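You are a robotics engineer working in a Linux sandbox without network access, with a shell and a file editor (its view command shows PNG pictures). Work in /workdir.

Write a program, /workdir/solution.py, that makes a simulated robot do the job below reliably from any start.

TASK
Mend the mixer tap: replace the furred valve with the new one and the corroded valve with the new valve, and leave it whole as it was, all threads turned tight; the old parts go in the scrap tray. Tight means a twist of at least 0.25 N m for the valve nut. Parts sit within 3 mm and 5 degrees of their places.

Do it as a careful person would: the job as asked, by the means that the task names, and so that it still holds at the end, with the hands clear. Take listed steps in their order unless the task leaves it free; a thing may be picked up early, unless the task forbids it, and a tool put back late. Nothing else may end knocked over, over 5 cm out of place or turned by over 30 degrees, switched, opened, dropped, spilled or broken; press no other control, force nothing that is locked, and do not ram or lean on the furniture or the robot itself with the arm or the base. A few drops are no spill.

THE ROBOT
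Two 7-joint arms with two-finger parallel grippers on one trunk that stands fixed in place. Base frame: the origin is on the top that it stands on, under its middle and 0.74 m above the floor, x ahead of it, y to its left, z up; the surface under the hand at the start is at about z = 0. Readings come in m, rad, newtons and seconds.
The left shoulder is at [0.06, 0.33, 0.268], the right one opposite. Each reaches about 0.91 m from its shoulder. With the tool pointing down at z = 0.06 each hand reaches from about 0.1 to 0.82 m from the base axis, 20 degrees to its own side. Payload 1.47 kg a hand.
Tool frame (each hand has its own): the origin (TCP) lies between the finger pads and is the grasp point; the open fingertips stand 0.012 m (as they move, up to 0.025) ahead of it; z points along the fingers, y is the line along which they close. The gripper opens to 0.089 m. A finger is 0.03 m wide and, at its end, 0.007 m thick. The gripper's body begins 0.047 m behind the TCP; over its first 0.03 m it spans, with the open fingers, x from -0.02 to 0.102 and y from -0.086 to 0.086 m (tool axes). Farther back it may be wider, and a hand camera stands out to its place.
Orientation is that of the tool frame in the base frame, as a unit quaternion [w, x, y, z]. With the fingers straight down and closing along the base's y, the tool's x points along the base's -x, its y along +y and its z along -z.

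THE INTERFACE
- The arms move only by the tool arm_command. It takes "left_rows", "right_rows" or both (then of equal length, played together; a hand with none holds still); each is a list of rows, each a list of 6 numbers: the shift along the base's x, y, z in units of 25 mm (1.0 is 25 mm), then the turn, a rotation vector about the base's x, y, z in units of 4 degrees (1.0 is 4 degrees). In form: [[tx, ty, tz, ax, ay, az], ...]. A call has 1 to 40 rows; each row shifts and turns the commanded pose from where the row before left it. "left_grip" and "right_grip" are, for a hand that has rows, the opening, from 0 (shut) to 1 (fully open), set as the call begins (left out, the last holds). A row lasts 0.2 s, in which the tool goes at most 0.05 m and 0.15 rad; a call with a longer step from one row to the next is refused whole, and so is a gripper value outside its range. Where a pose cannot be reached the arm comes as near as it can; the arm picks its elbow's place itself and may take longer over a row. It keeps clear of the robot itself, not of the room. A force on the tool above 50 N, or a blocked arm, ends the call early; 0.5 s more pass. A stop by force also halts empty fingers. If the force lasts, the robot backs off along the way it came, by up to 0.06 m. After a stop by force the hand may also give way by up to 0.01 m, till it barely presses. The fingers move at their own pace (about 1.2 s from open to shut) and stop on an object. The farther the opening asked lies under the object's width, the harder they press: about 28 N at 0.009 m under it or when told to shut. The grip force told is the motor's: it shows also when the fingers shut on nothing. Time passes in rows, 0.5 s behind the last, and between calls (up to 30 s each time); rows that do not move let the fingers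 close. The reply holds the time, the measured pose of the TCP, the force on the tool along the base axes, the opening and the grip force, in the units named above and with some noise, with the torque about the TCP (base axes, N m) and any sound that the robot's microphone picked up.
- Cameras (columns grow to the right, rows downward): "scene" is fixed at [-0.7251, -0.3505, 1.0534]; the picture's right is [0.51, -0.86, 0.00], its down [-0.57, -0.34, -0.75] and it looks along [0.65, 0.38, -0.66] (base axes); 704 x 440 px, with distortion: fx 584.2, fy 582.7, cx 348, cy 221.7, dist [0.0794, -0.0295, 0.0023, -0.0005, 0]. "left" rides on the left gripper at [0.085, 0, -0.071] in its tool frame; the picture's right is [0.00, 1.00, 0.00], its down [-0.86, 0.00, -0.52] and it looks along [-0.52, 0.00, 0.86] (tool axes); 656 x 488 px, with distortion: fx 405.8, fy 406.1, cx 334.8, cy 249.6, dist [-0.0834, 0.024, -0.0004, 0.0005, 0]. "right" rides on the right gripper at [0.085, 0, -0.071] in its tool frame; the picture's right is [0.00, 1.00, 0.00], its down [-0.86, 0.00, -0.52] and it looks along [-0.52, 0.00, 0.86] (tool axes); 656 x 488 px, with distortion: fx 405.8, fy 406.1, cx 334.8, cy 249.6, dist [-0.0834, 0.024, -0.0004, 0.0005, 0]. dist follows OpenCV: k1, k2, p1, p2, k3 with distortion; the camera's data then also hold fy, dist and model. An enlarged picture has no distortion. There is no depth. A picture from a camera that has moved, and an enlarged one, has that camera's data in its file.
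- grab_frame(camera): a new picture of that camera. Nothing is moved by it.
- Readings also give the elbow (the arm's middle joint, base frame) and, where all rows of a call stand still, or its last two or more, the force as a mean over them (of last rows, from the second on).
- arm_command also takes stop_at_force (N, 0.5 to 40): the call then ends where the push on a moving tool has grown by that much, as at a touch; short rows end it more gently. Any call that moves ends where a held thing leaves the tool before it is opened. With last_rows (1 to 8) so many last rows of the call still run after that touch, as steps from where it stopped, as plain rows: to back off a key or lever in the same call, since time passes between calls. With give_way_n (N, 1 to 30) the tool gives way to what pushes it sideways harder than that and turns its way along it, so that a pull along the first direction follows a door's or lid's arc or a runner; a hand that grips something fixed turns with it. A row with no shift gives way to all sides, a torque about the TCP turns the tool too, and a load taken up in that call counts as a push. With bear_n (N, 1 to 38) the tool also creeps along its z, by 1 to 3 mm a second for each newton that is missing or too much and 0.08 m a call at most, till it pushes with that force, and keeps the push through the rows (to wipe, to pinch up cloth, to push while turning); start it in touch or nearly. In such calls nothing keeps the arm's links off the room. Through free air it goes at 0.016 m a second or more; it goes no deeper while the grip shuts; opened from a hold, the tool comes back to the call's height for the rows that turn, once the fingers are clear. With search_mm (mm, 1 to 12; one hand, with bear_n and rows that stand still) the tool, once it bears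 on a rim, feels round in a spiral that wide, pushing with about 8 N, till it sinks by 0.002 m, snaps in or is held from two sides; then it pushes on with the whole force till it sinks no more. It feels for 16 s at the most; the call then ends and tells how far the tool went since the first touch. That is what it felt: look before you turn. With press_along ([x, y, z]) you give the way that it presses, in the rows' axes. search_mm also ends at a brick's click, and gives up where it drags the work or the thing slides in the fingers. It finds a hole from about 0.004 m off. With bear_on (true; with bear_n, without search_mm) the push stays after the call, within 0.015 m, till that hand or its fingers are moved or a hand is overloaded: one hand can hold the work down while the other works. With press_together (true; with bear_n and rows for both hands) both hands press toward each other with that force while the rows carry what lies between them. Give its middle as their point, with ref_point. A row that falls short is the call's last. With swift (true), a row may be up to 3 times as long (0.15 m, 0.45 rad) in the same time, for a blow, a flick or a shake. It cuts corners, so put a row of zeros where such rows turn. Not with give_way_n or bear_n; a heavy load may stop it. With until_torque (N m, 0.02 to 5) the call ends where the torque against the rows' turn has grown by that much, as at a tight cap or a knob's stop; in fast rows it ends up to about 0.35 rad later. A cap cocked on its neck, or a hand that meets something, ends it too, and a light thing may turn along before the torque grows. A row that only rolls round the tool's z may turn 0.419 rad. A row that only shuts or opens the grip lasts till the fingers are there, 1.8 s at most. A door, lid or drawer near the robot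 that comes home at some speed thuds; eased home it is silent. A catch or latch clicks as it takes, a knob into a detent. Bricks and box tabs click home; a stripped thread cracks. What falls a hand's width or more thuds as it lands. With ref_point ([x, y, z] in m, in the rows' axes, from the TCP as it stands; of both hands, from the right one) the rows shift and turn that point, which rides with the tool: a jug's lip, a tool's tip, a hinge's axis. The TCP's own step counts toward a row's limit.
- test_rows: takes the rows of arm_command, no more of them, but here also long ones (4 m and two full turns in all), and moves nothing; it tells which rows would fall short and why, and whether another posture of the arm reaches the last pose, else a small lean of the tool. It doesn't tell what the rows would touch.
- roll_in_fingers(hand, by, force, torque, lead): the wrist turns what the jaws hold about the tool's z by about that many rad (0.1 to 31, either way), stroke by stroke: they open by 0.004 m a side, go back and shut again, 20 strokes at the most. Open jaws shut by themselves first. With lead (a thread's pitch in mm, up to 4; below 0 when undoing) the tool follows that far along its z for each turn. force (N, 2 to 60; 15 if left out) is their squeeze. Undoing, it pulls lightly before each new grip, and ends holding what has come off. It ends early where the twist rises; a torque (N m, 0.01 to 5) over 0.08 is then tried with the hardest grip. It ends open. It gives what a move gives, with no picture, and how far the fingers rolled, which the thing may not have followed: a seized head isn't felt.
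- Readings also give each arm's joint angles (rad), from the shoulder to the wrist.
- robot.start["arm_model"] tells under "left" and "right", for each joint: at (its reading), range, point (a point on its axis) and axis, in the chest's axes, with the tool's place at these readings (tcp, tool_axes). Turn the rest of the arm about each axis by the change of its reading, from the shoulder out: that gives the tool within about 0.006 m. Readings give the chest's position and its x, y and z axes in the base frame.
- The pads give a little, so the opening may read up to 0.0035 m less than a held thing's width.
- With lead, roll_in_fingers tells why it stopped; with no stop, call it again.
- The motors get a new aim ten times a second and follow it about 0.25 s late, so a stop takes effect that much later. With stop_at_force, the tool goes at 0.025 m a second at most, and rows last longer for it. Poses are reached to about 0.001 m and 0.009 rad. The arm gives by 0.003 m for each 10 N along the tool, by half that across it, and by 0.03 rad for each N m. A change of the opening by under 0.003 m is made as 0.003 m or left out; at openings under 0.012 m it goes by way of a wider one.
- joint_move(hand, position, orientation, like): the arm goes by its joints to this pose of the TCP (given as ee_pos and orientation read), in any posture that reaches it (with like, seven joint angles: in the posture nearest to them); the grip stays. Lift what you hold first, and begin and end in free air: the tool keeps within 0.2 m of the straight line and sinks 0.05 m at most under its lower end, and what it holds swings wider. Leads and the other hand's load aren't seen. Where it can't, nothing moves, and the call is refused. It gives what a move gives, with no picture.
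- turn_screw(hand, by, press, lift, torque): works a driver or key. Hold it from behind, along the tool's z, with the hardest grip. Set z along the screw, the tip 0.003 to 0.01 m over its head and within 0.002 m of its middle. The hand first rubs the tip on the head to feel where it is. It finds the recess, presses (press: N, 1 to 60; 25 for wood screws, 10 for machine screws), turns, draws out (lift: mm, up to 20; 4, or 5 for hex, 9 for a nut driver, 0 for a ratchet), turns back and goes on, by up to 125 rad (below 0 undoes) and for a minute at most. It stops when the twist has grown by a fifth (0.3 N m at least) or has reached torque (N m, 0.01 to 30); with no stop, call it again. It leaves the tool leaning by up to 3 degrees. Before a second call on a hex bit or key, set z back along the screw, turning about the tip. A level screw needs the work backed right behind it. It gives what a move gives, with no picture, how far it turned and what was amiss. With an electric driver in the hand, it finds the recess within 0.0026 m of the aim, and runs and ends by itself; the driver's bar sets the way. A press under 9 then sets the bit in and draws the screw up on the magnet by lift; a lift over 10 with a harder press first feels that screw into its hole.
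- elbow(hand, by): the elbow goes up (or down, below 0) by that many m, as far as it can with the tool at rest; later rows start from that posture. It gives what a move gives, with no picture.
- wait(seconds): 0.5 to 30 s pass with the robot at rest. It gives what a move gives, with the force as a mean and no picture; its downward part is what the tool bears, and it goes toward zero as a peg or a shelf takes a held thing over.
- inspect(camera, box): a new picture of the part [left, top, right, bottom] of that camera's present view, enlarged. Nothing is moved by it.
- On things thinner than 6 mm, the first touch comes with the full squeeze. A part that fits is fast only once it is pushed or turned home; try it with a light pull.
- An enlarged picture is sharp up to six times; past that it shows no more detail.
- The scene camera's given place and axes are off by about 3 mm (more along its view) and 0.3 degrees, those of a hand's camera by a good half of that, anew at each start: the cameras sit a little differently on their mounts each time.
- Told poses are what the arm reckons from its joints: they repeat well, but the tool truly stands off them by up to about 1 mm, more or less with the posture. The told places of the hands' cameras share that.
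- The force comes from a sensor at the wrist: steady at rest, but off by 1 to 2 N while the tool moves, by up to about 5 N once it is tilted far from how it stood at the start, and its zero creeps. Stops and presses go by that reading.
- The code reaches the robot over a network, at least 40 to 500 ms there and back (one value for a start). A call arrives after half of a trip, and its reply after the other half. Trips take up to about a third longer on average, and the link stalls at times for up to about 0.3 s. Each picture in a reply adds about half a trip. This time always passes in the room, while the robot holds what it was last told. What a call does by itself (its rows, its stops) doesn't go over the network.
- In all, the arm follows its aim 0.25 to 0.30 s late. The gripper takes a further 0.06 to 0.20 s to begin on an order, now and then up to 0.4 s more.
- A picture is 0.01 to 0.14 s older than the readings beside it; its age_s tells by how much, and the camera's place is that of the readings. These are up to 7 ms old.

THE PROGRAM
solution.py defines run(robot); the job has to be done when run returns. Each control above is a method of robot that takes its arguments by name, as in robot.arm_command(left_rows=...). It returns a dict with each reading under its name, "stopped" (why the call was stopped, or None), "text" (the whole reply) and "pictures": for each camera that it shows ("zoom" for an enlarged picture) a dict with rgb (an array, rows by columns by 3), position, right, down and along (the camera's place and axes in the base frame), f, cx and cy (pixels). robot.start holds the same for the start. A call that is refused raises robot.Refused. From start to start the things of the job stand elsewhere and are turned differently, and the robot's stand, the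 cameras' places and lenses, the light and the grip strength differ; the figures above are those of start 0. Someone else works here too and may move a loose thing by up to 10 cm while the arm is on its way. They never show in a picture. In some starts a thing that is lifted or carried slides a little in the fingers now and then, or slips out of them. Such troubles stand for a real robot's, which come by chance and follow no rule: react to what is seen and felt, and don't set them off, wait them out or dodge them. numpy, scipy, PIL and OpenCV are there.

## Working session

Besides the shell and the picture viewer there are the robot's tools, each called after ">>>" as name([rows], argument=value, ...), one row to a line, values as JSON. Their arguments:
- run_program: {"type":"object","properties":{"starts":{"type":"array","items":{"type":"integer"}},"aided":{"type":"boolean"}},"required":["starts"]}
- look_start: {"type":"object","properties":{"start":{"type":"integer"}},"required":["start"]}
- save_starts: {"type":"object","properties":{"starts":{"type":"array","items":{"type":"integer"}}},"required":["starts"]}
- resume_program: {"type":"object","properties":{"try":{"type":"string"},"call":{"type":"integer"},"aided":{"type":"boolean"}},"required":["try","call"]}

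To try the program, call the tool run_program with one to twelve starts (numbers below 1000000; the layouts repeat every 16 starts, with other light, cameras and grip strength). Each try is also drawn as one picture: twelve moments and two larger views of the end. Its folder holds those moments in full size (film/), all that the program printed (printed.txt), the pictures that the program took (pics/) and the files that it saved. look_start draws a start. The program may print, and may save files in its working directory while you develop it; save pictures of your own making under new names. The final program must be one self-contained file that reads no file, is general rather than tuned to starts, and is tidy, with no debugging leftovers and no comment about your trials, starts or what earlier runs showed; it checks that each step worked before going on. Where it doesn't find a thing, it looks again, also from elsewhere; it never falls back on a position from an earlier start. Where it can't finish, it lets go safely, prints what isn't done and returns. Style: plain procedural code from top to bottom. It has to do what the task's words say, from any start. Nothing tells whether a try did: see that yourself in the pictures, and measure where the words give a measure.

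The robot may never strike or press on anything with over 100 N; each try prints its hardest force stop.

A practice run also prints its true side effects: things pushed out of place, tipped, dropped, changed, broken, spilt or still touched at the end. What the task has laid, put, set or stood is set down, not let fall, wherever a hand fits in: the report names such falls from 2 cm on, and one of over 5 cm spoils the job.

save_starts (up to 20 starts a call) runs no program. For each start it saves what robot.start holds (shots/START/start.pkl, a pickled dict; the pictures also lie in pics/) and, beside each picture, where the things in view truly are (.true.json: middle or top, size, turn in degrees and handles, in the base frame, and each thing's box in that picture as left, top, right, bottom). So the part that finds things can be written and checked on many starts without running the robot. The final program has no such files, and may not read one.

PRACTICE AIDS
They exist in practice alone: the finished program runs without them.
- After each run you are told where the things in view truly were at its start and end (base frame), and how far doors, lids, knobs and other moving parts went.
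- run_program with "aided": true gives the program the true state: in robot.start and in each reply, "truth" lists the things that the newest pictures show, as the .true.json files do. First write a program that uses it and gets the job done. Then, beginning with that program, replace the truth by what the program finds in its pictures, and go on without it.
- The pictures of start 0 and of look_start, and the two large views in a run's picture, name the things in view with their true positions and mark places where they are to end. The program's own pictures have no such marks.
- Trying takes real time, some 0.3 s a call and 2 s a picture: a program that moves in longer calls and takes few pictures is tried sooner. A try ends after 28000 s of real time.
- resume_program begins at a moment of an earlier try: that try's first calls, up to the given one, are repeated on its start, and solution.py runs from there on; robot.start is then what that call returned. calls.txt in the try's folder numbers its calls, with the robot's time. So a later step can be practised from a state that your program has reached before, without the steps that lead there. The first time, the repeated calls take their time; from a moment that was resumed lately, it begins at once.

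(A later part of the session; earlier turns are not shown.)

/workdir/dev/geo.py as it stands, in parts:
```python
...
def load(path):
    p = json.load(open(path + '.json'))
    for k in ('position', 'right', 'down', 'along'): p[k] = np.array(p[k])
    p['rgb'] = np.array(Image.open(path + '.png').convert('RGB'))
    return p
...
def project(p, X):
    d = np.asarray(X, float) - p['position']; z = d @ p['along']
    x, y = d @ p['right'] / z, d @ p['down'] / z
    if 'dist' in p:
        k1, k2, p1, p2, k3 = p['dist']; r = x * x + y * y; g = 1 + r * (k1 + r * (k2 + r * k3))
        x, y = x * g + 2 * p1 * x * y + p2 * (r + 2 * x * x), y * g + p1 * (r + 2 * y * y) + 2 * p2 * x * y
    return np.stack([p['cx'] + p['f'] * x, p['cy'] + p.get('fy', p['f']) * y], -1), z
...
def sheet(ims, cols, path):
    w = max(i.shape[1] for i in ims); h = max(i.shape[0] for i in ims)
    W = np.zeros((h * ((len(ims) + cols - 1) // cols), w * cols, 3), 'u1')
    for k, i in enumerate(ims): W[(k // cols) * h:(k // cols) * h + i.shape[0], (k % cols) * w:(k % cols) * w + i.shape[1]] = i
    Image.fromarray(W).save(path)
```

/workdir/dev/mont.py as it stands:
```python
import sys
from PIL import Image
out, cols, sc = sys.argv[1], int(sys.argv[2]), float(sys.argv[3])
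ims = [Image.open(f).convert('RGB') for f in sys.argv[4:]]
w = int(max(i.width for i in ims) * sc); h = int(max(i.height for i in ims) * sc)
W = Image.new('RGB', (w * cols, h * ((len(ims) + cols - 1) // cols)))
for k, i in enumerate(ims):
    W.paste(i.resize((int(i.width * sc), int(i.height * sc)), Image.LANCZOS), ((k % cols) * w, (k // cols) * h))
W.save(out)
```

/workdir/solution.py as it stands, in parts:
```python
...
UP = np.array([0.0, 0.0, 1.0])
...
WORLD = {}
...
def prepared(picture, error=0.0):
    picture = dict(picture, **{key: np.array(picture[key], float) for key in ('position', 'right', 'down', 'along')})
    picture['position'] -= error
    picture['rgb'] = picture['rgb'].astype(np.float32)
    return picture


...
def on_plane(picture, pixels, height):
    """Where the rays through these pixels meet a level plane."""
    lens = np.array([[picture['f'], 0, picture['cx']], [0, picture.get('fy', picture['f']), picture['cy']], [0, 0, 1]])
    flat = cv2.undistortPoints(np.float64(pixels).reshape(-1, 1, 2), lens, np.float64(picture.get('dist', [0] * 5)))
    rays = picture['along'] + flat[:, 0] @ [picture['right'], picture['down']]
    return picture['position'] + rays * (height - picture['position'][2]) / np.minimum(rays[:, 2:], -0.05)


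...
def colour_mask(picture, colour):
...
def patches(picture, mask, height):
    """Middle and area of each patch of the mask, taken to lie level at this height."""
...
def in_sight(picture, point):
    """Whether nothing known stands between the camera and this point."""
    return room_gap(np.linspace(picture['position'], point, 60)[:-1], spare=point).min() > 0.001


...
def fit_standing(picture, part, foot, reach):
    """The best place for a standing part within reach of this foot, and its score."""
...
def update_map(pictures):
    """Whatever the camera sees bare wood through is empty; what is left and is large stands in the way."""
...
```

>>> run_program(starts=[0,5], aided=true)

```text
start 0: the program ran to its end; ended at 79 s after 51 calls; force stops 0; side effects: none; picture: runs/019_start0/film.png
truly, at the start (base frame, m): new valve middle [0.258, 0.363, 0.033], turned -178.0 degrees; tap shroud middle [0.155, 0.19, 0.117], turned -90.0 degrees; tap shroud middle [0.155, 0.01, 0.117], turned -90.0 degrees; hot tap head middle [0.155, 0.19, 0.15], turned -90.0 degrees; cold tap head middle [0.155, 0.01, 0.15], turned -90.0 degrees; tap scrap top [0.058, -0.142, 0.004], turned -56.0 degrees; mixer tap leaflet middle [0.439, -0.085, 0.133], turned -104.0 degrees; valve block middle [0.155, 0.38, 0.008], turned -90.0 degrees
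truly, at the end (base frame, m): new valve middle [0.258, 0.363, 0.033], turned -178.0 degrees; tap shroud middle [0.155, 0.19, 0.117], turned -90.0 degrees; new valve middle [0.263, 0.54, 0.033], turned 106.0 degrees; tap shroud middle [0.155, 0.01, 0.117], turned -90.0 degrees; hot tap head middle [0.155, 0.19, 0.15], turned -90.0 degrees; cold tap head middle [0.155, 0.01, 0.15], turned -90.0 degrees; tap scrap top [0.058, -0.142, 0.004], turned -56.0 degrees; scrap tray middle [0.058, -0.142, 0.014], turned -56.0 degrees
.189 0.322 0.536]  
  pic left
  mv left 19 [0.47  0.74  0.38  2.595 0.002] [-1.107  0.482  0.525  1.932] [0.162 0.475 0.507]  
  mv right 36 [-0.011  0.247  0.375 -3.14   0.538] [-0.942 -0.73   1.78  -1.918] [-0.018 -0.135  0.479]  
  elbow {'hand': 'right', 'by': 0.03777215442741755} [-1.223 -0.461  2.468  1.175  0.806  1.726 -1.787]
  pic right
  mv right 19 [-0.014 -0.071  0.376  2.62   0.541] [-1.248  1.037  2.892 -0.915] [ 0.144 -0.54   0.461]  
  elbow {'hand': 'right', 'by': 0.012582193632757756} [-1.421  1.002  2.981  2.505  0.323  1.34  -1.033]
  pic right
  mv left 9 [0.469 0.519 0.376 2.095 0.542] [-0.799  0.01   0.644  1.944] [0.114 0.34  0.561]  
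  pic left
  mv left 20 [-0.019  0.616  0.375 -2.615  0.54 ] [-1.468 -0.41   0.005  2.168] [0.053 0.261 0.558]  
  pic left
  test right hand would fall short: row 33, 34, 35, 36, 37, 38 (row 33: joint 1, 3 at its end (1 is at the shoulder); short by 0.011 m and 0.052 rad; another posture of the arm reaches the last pose)
  test right hand would fall short: row 33, 34, 35, 36, 37, 38, 39, 40 (row 33: joint 1, 3 at its end (1 is at the shoulder); short by 0.013 m and 0.07 rad; another posture of the arm reaches the last pose)
  test right hand would fall short: row 35, 36, 37 (row 35: joint 1, 3 at its end (1 is at the shoulder); short by 0.017 m and 0.07 rad; another posture of the arm reaches the last pose)
  test right hand would fall short: row 36, 37, 38, 39, 40 (row 36: joint 1, 3 at its end (1 is at the shoulder); short by 0.018 m and 0.07 rad; another posture of the arm reaches the last pose)
  test right hand would fall short: row 30, 31, 32, 33, 34, 35, 36, 37 (row 30: joint 1, 3 at its end (1 is at the shoulder); short by 0.015 m and 0.087 rad; another posture of the arm reaches the last pose)
  test right hand would fall short: row 31, 32, 33, 34, 35, 36, 37, 38, 39, 40 (row 31: joint 1, 3 at its end (1 is at the shoulder); short by 0.007 m and 0.017 rad; another posture of the arm reaches the la
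  test right hand would fall short: row 31, 32, 33, 34, 35, 36, 37, 38, 39, 40 (row 31: joint 1, 3 at its end (1 is at the shoulder); short by 0.016 m and 0.105 rad; another posture of the arm reaches the la
  test right hand would fall short: row 31, 32, 33, 34, 35, 36, 37, 38, 39, 40 (row 31: joint 1, 3 at its end (1 is at the shoulder); short by 0.008 m and 0.017 rad; another posture of the arm reaches the la
tray (array([ 0.057, -0.143,  0.   ]), np.float64(2.1667080486301713)) [] 3.402973526

start 5: the program ran to its end; ended at 18 s after 16 calls; force stops 0; side effects: none; picture: runs/019_start5/film.png
truly, at the start (base frame, m): new valve middle [0.14, -0.198, 0.033], turned 170.0 degrees; tap shroud middle [0.41, -0.095, 0.117], turned 0.0 degrees; new valve middle [0.492, -0.224, 0.033], turned 19.0 degrees; tap shroud middle [0.59, -0.095, 0.117], turned 0.0 degrees; hot tap head middle [0.41, -0.095, 0.15], turned 0.0 degrees; cold tap head middle [0.59, -0.095, 0.15], turned 0.0 degrees; tap scrap top [0.843, -0.049, 0.004], turned -12.0 degrees; valve block middle [0.22, -0.095, 0.008], turned 0.0 degrees
truly, at the end (base frame, m): new valve middle [0.14, -0.198, 0.033], turned 170.0 degrees; tap shroud middle [0.41, -0.095, 0.117], turned 0.0 degrees; new valve middle [0.492, -0.224, 0.033], turned 19.0 degrees; tap shroud middle [0.59, -0.095, 0.117], turned 0.0 degrees; hot tap head middle [0.41, -0.095, 0.15], turned 0.0 degrees; cold tap head middle [0.59, -0.095, 0.15], turned 0.0 degrees; tap scrap top [0.843, -0.049, 0.004], turned -12.0 degrees; mixer tap leaflet middle [0.733, 0.217, 0.133], turned 17.0 degrees; valve block middle [0.22, -0.095, 0.008], turned 0.0 degrees
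  mv right 12 [ 0.517 -0.188  0.396  2.093  0.545] [ 2.208 -0.419 -1.847 -1.724] [ 0.179 -0.406  0.53 ]  
  pic right
tap [ 0.335 -0.141  0.   ] -150.0500432954848 1
  mv left 13 [ 0.563  0.127  0.375 -2.093  0.537] [ 0.127  0.377  0.035 -1.885] [0.215 0.308 0.521]  
  pic left
  mv right 7 [ 0.608 -0.252  0.375  1.568  0.54 ] [ 2.227 -0.442 -2.028 -1.442] [ 0.186 -0.417  0.523]  
  pic right
  mv right 14 [ 0.256 -0.368  0.376  1.053  0.545] [ 1.775  0.977 -2.93  -2.115] [ 0.027 -0.118  0.474]  
  pic right
  mv right 19 [ 0.072 -0.223  0.376  3.139  0.537] [ 2.944  1.086 -2.822 -3.061] [-0.168 -0.268  0.449]  
  elbow {'hand': 'right', 'by': 0.022806905552458512} [ 2.944  1.086 -2.822  2.302  0.342  2.423 -3.061]
  pic right
tray (array([ 0.841, -0.052,  0.   ]), np.float64(2.9284119346511304)) [array([ 0.143, -0.199,  0.   ]), array([ 0.492, -0.226,  0.   ]), array([ 0.594, -0.131,  0.   ])] 1.710552796
```

```bash
cd /workdir; cut -c1-170 runs/019_start0/printed.txt | head -34; echo; cut -c1-170 runs/019_start5/printed.txt | head; python3 dev/mont.py dev/m.png 4 0.7 $(ls runs/019_start0/pics/*.png | tail -n +4) $(ls runs/019_start5/pics/*.png | tail -n +4)
```

```text
  mv right 10 [ 0.123  0.117  0.395 -2.62   0.542] [ 0.986  0.291  0.305 -2.288] [ 0.12  -0.211  0.534]  
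  pic right
tap [0.154 0.099 0.   ] -89.48738724304063 1
  mv right 10 [ 0.3   -0.09   0.38   2.782 -0.003] [ 0.716 -0.449  0.052 -2.019] [-0.002 -0.38   0.555]  
  mv left 15 [ 0.083  0.416  0.375 -2.618  0.542] [-1.126 -0.902  0.168  2.546] [-0.017  0.148  0.49 ]  
  pic left
  mv left 18 [0.37  0.269 0.376 2.091 0.537] [-0.62  -0.354  0.874  2.246] [0.026 0.256 0.555]  
  pic left
  mv right 7 [ 0.327 -0.068  0.375  2.623  0.547] [ 0.66  -0.164 -0.171 -2.11 ] [ 0.068 -0.335  0.566]  
  pic right
  mv right 10 [ 0.113 -0.202  0.376 -3.14   0.543] [ 0.775 -0.838 -0.119 -2.34 ] [-0.066 -0.463  0.503]  
  pic right
  mv left 13 [0.236 0.6   0.376 3.136 0.547] [-1.077 -0.227  0.323  2.323] [0.066 0.307 0.565]  
  pic left
  mv right 19 [ 0.191 -0.432  0.376  1.053  0.541] [-0.22  -1.117 -0.524 -1.506] [-0.183 -0.302  0.437]  
  elbow {'hand': 'right', 'by': 0.06464969231499001} [-1.052 -0.859 -0.147  2.332  0.353  1.962 -2.091]
  pic right
  mv left 20 [0.532 0.216 0.375 1.576 0.541] [-0.278  0.326  0.969  2.171] [0.189 0.322 0.536]  
  pic left
  mv left 19 [0.47  0.74  0.38  2.595 0.002] [-1.107  0.482  0.525  1.932] [0.162 0.475 0.507]  
  mv right 36 [-0.011  0.247  0.375 -3.14   0.538] [-0.942 -0.73   1.78  -1.918] [-0.018 -0.135  0.479]  
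  elbow {'hand': 'right', 'by': 0.03777215442741755} [-1.223 -0.461  2.468  1.175  0.806  1.726 -1.787]
  pic right
  mv right 19 [-0.014 -0.071  0.376  2.62   0.541] [-1.248  1.037  2.892 -0.915] [ 0.144 -0.54   0.461]  
  elbow {'hand': 'right', 'by': 0.012582193632757756} [-1.421  1.002  2.981  2.505  0.323  1.34  -1.033]
  pic right
  mv left 9 [0.469 0.519 0.376 2.095 0.542] [-0.799  0.01   0.644  1.944] [0.114 0.34  0.561]  
  pic left
  mv left 20 [-0.019  0.616  0.375 -2.615  0.54 ] [-1.468 -0.41   0.005  2.168] [0.053 0.261 0.558]  
  pic left
  test right hand would fall short: row 33, 34, 35, 36, 37, 38 (row 33: joint 1, 3 at its end (1 is at the shoulder); short by 0.011 m and 0.052 rad; another posture of t
  test right hand would fall short: row 33, 34, 35, 36, 37, 38, 39, 40 (row 33: joint 1, 3 at its end (1 is at the shoulder); short by 0.013 m and 0.07 rad; another postu
  test right hand would fall short: row 35, 36, 37 (row 35: joint 1, 3 at its end (1 is at the shoulder); short by 0.017 m and 0.07 rad; another posture of the arm reache
  test right hand would fall short: row 36, 37, 38, 39, 40 (row 36: joint 1, 3 at its end (1 is at the shoulder); short by 0.018 m and 0.07 rad; another posture of the ar

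  mv right 12 [ 0.517 -0.188  0.396  2.093  0.545] [ 2.208 -0.419 -1.847 -1.724] [ 0.179 -0.406  0.53 ]  
  pic right
tap [ 0.335 -0.141  0.   ] -150.0500432954848 1
  mv left 13 [ 0.563  0.127  0.375 -2.093  0.537] [ 0.127  0.377  0.035 -1.885] [0.215 0.308 0.521]  
  pic left
  mv right 7 [ 0.608 -0.252  0.375  1.568  0.54 ] [ 2.227 -0.442 -2.028 -1.442] [ 0.186 -0.417  0.523]  
  pic right
  mv right 14 [ 0.256 -0.368  0.376  1.053  0.545] [ 1.775  0.977 -2.93  -2.115] [ 0.027 -0.118  0.474]  
  pic right
  mv right 19 [ 0.072 -0.223  0.376  3.139  0.537] [ 2.944  1.086 -2.822 -3.061] [-0.168 -0.268  0.449]  
```

View /workdir/dev/m.png

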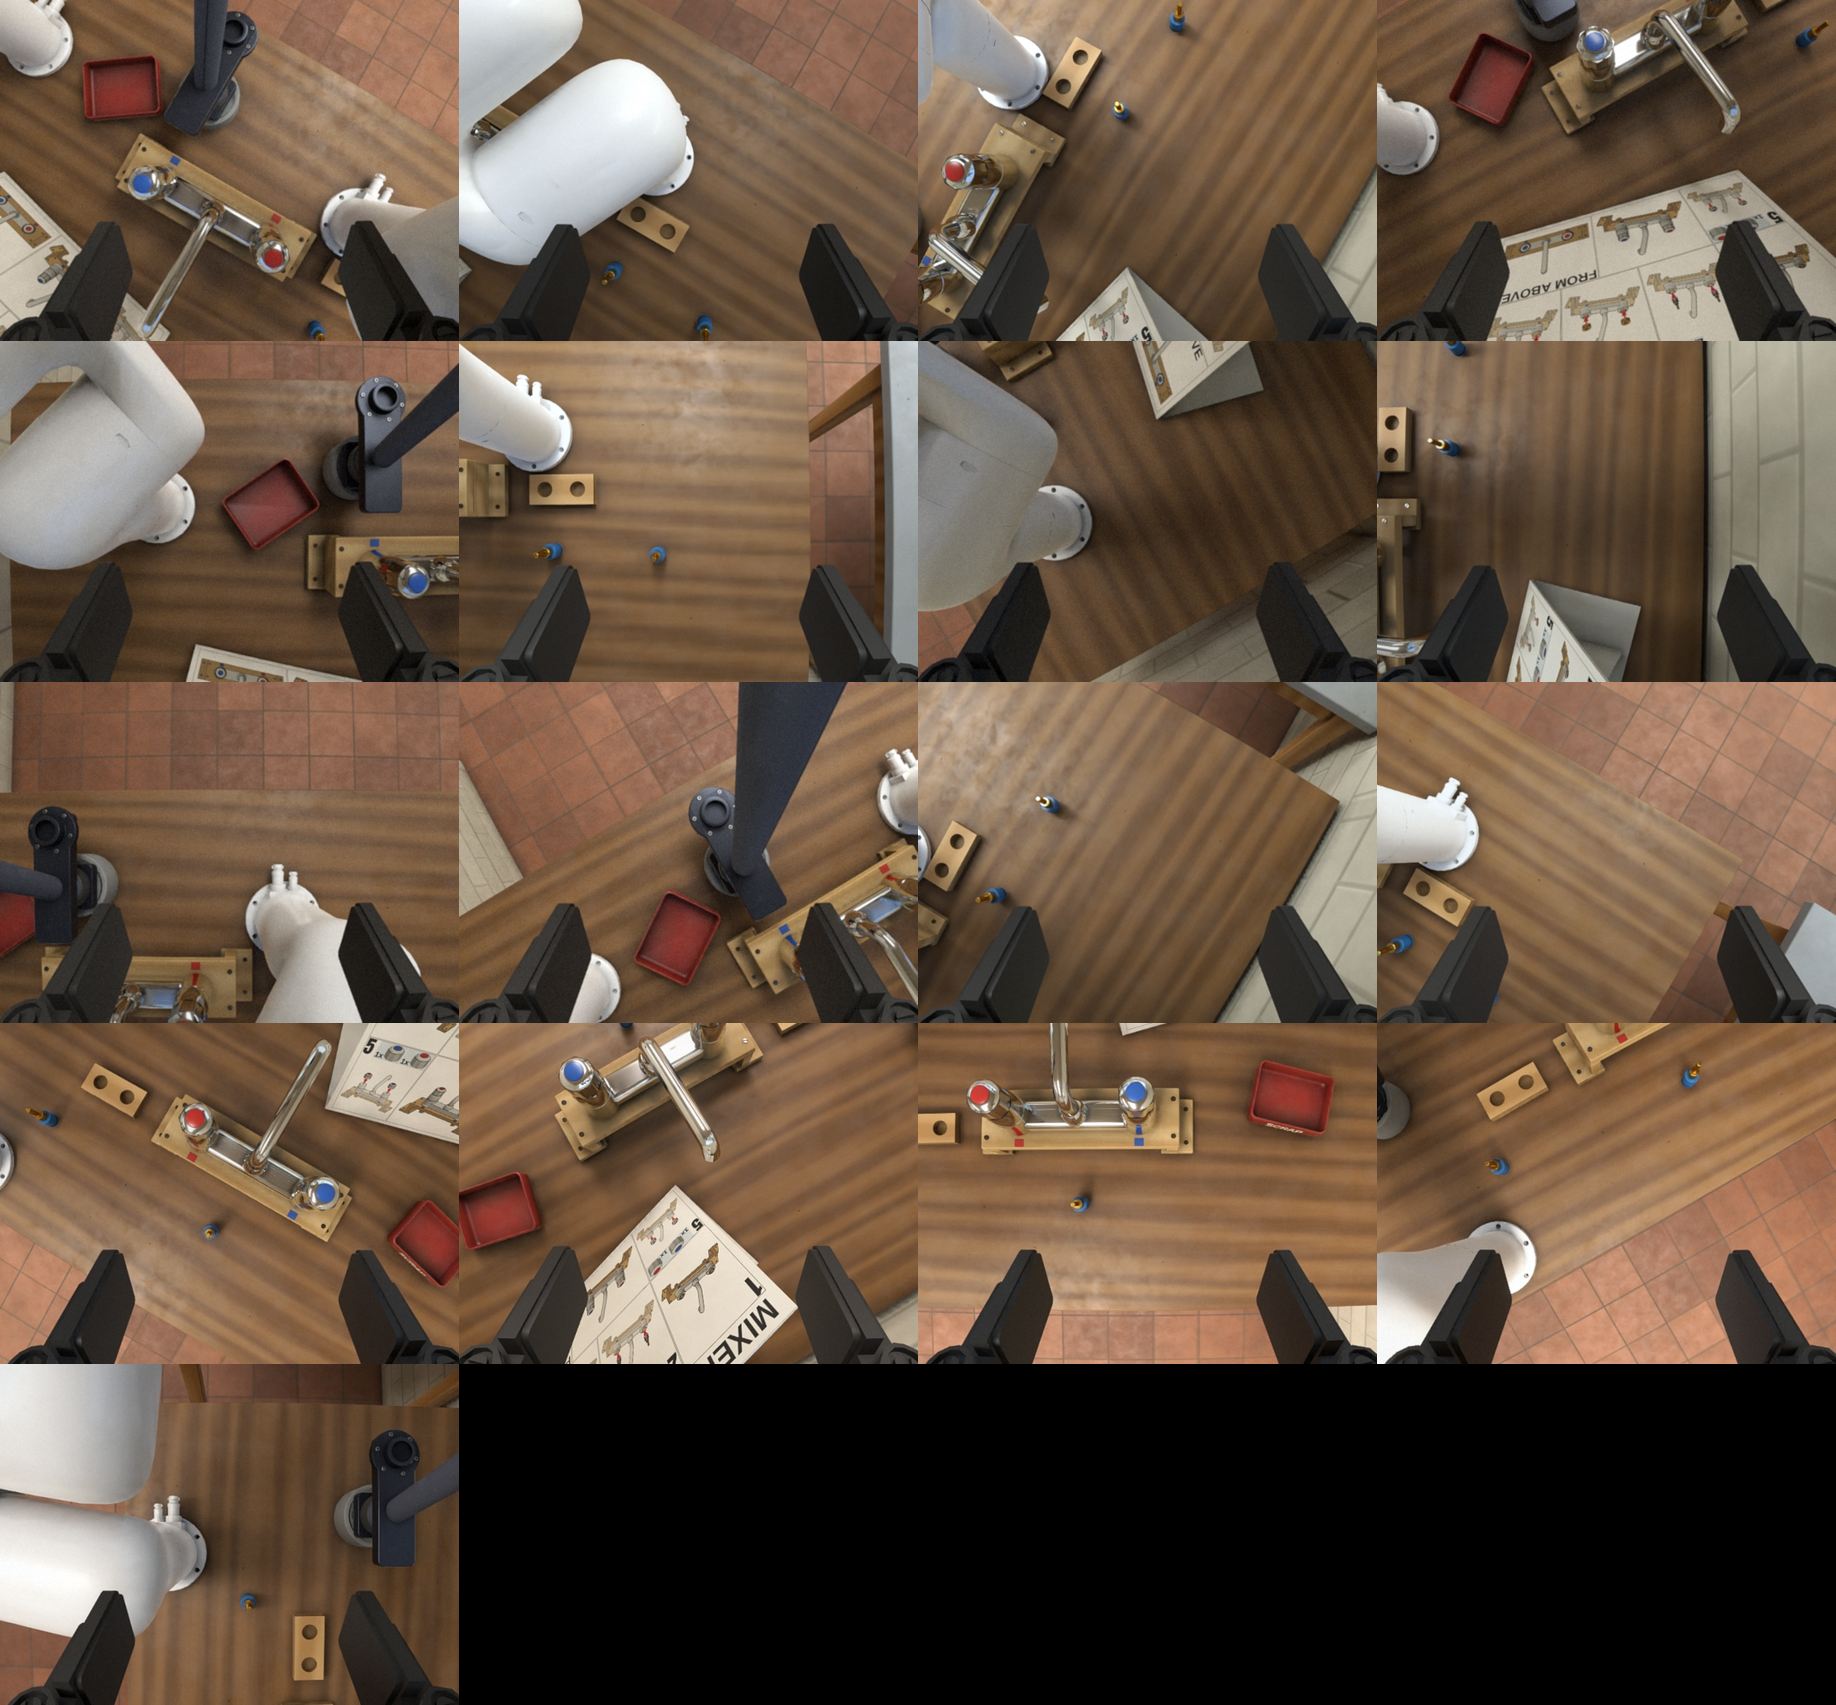

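```bash
cd /workdir; cat > dev/a3.py <<'E'
import sys; sys.path.insert(0,'/workdir'); sys.path.insert(0,'/workdir/dev')
from solution import *
import geo, glob, pickle
np.set_printoptions(suppress=True, linewidth=200, precision=3)
WORLD.update(parts=[]); WORLD.update(pickle.load(open('/workdir/runs/019_start0/world.pkl','rb'))); WORLD.pop('heights')
pics=[prepared(geo.load(f[:-4])) for f in sorted(glob.glob('/workdir/runs/019_start0/pics/*.png'))[3:]]
update_map(pics[:5])
for i,p in enumerate(pics[:8]):
    for point, area in patches(p, colour_mask(p,'blue'), 0.018):
        print(i, point, round(area*1e4,1), in_sight(p, point+0.01*UP), fit_standing(p, dict(kind='valve'), point*[1,1,0], 0.012), fit_standing(p, dict(kind='head', colour='blue'), on_plane(p, project(p, point), 0.166)[0]-0.0325*UP, 0.004)[1])
h=(WORLD['heights']/0.28*255).astype('u1'); c=((WORLD['clutter']==0).sum(2)/28*255).astype('u1')
ims=[cv2.resize(np.dstack([a[::-1,::-1]]*3),(656,488),interpolation=0) for a in (h,c)]
for p in pics[:6]:
    im=p['rgb'].astype('u1'); im[~colour_mask(p,'wood')]//=3; im[colour_mask(p,'red')]=(255,0,255); im[colour_mask(p,'blue')]=(0,255,255); ims.append(im)
geo.sheet(ims,3,'/workdir/dev/m.png')
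E
python3 dev/a3.py
```

```text
0 [ 0.12  -0.001  0.018] 1.2 False (array([0.118, 0.004, 0.   ]), np.float64(0.3576534850956842)) 0.260297989556104
0 [ 0.184 -0.03   0.018] 8.2 False (array([ 0.194, -0.013,  0.   ]), np.float64(0.17221750399405591)) 1.2497023575543804
0 [0.252 0.355 0.018] 3.7 False (array([0.256, 0.361, 0.   ]), np.float64(0.5062620927799663)) 0.4904373666855527
0 [0.4   0.1   0.018] 0.2 False (array([0.398, 0.103, 0.   ]), np.float64(0.26908854088761475)) 0.25639480609036114
1 [0.253 0.364 0.018] 3.7 False (array([0.258, 0.363, 0.   ]), np.float64(0.7107904745463185)) 0.4686465204167417
1 [0.258 0.537 0.018] 3.9 False (array([0.262, 0.54 , 0.   ]), np.float64(0.6166794121861638)) 0.45379327197649777
2 [0.263 0.534 0.018] 3.3 False (array([0.262, 0.541, 0.   ]), np.float64(0.6690192207485066)) 0.3985956770485875
2 [0.263 0.359 0.018] 1.7 False (array([0.274, 0.356, 0.   ]), np.float64(0.41685381288956846)) 0.5391388766644278
2 [0.088 0.15  0.018] 0.4 False (array([0.074, 0.137, 0.   ]), np.float64(0.2320845016879314)) 0.29247452703448207
2 [0.089 0.138 0.018] 0.3 False (array([0.074, 0.137, 0.   ]), np.float64(0.2318131910208153)) 0.29263351550287026
2 [ 0.09  -0.024  0.018] 1.1 False (array([ 0.098, -0.019,  0.   ]), np.float64(0.18282260170951148)) 0.42981639617631284
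3 [0.256 0.351 0.018] 4.1 False (array([0.255, 0.359, 0.   ]), np.float64(0.7027864826407269)) 0.38271439849591654
3 [0.091 0.033 0.018] 5.1 False (array([0.092, 0.037, 0.   ]), np.float64(0.307395353610027)) 1.4313988637737647
3 [0.303 0.177 0.018] 0.3 False (array([0.31 , 0.178, 0.   ]), np.float64(0.13800610778288117)) 0.3684629882767256
4 [0.121 0.031 0.018] 1.1 False (array([0.122, 0.043, 0.   ]), np.float64(0.3176211073192597)) 0.34714079195453884
4 [0.138 0.034 0.018] 0.6 False (array([0.122, 0.044, 0.   ]), np.float64(0.31789618968064226)) 0.3356203535210952
4 [0.189 0.107 0.018] 7.4 False (array([0.19 , 0.095, 0.   ]), np.float64(0.1811557591279767)) 1.298953511978837
4 [0.201 0.088 0.018] 0.2 False (array([0.202, 0.08 , 0.   ]), np.float64(0.20762340244390606)) 0.40224719094161393
4 [ 0.338 -0.225  0.018] 0.2 False (array([ 0.339, -0.226,  0.   ]), np.float64(0.17721981680821483)) 0.3532224795481579
5 [0.256 0.367 0.018] 4.0 False (array([0.258, 0.362, 0.   ]), np.float64(0.6236481105002382)) 0.4792047870406522
5 [0.258 0.543 0.018] 2.3 False (array([0.263, 0.54 , 0.   ]), np.float64(0.7554256667460336)) 0.6309324284839483
7 [0.266 0.535 0.018] 4.0 False (array([0.27 , 0.532, 0.   ]), np.float64(0.2917907045754045)) 0.3468981314589947
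7 [0.264 0.36  0.018] 3.0 False (array([0.255, 0.364, 0.   ]), np.float64(0.689895126872862)) 0.38828344459529907
7 [0.188 0.019 0.018] 0.3 False (array([0.191, 0.026, 0.   ]), np.float64(0.2751479854026779)) 0.372395898951056
```

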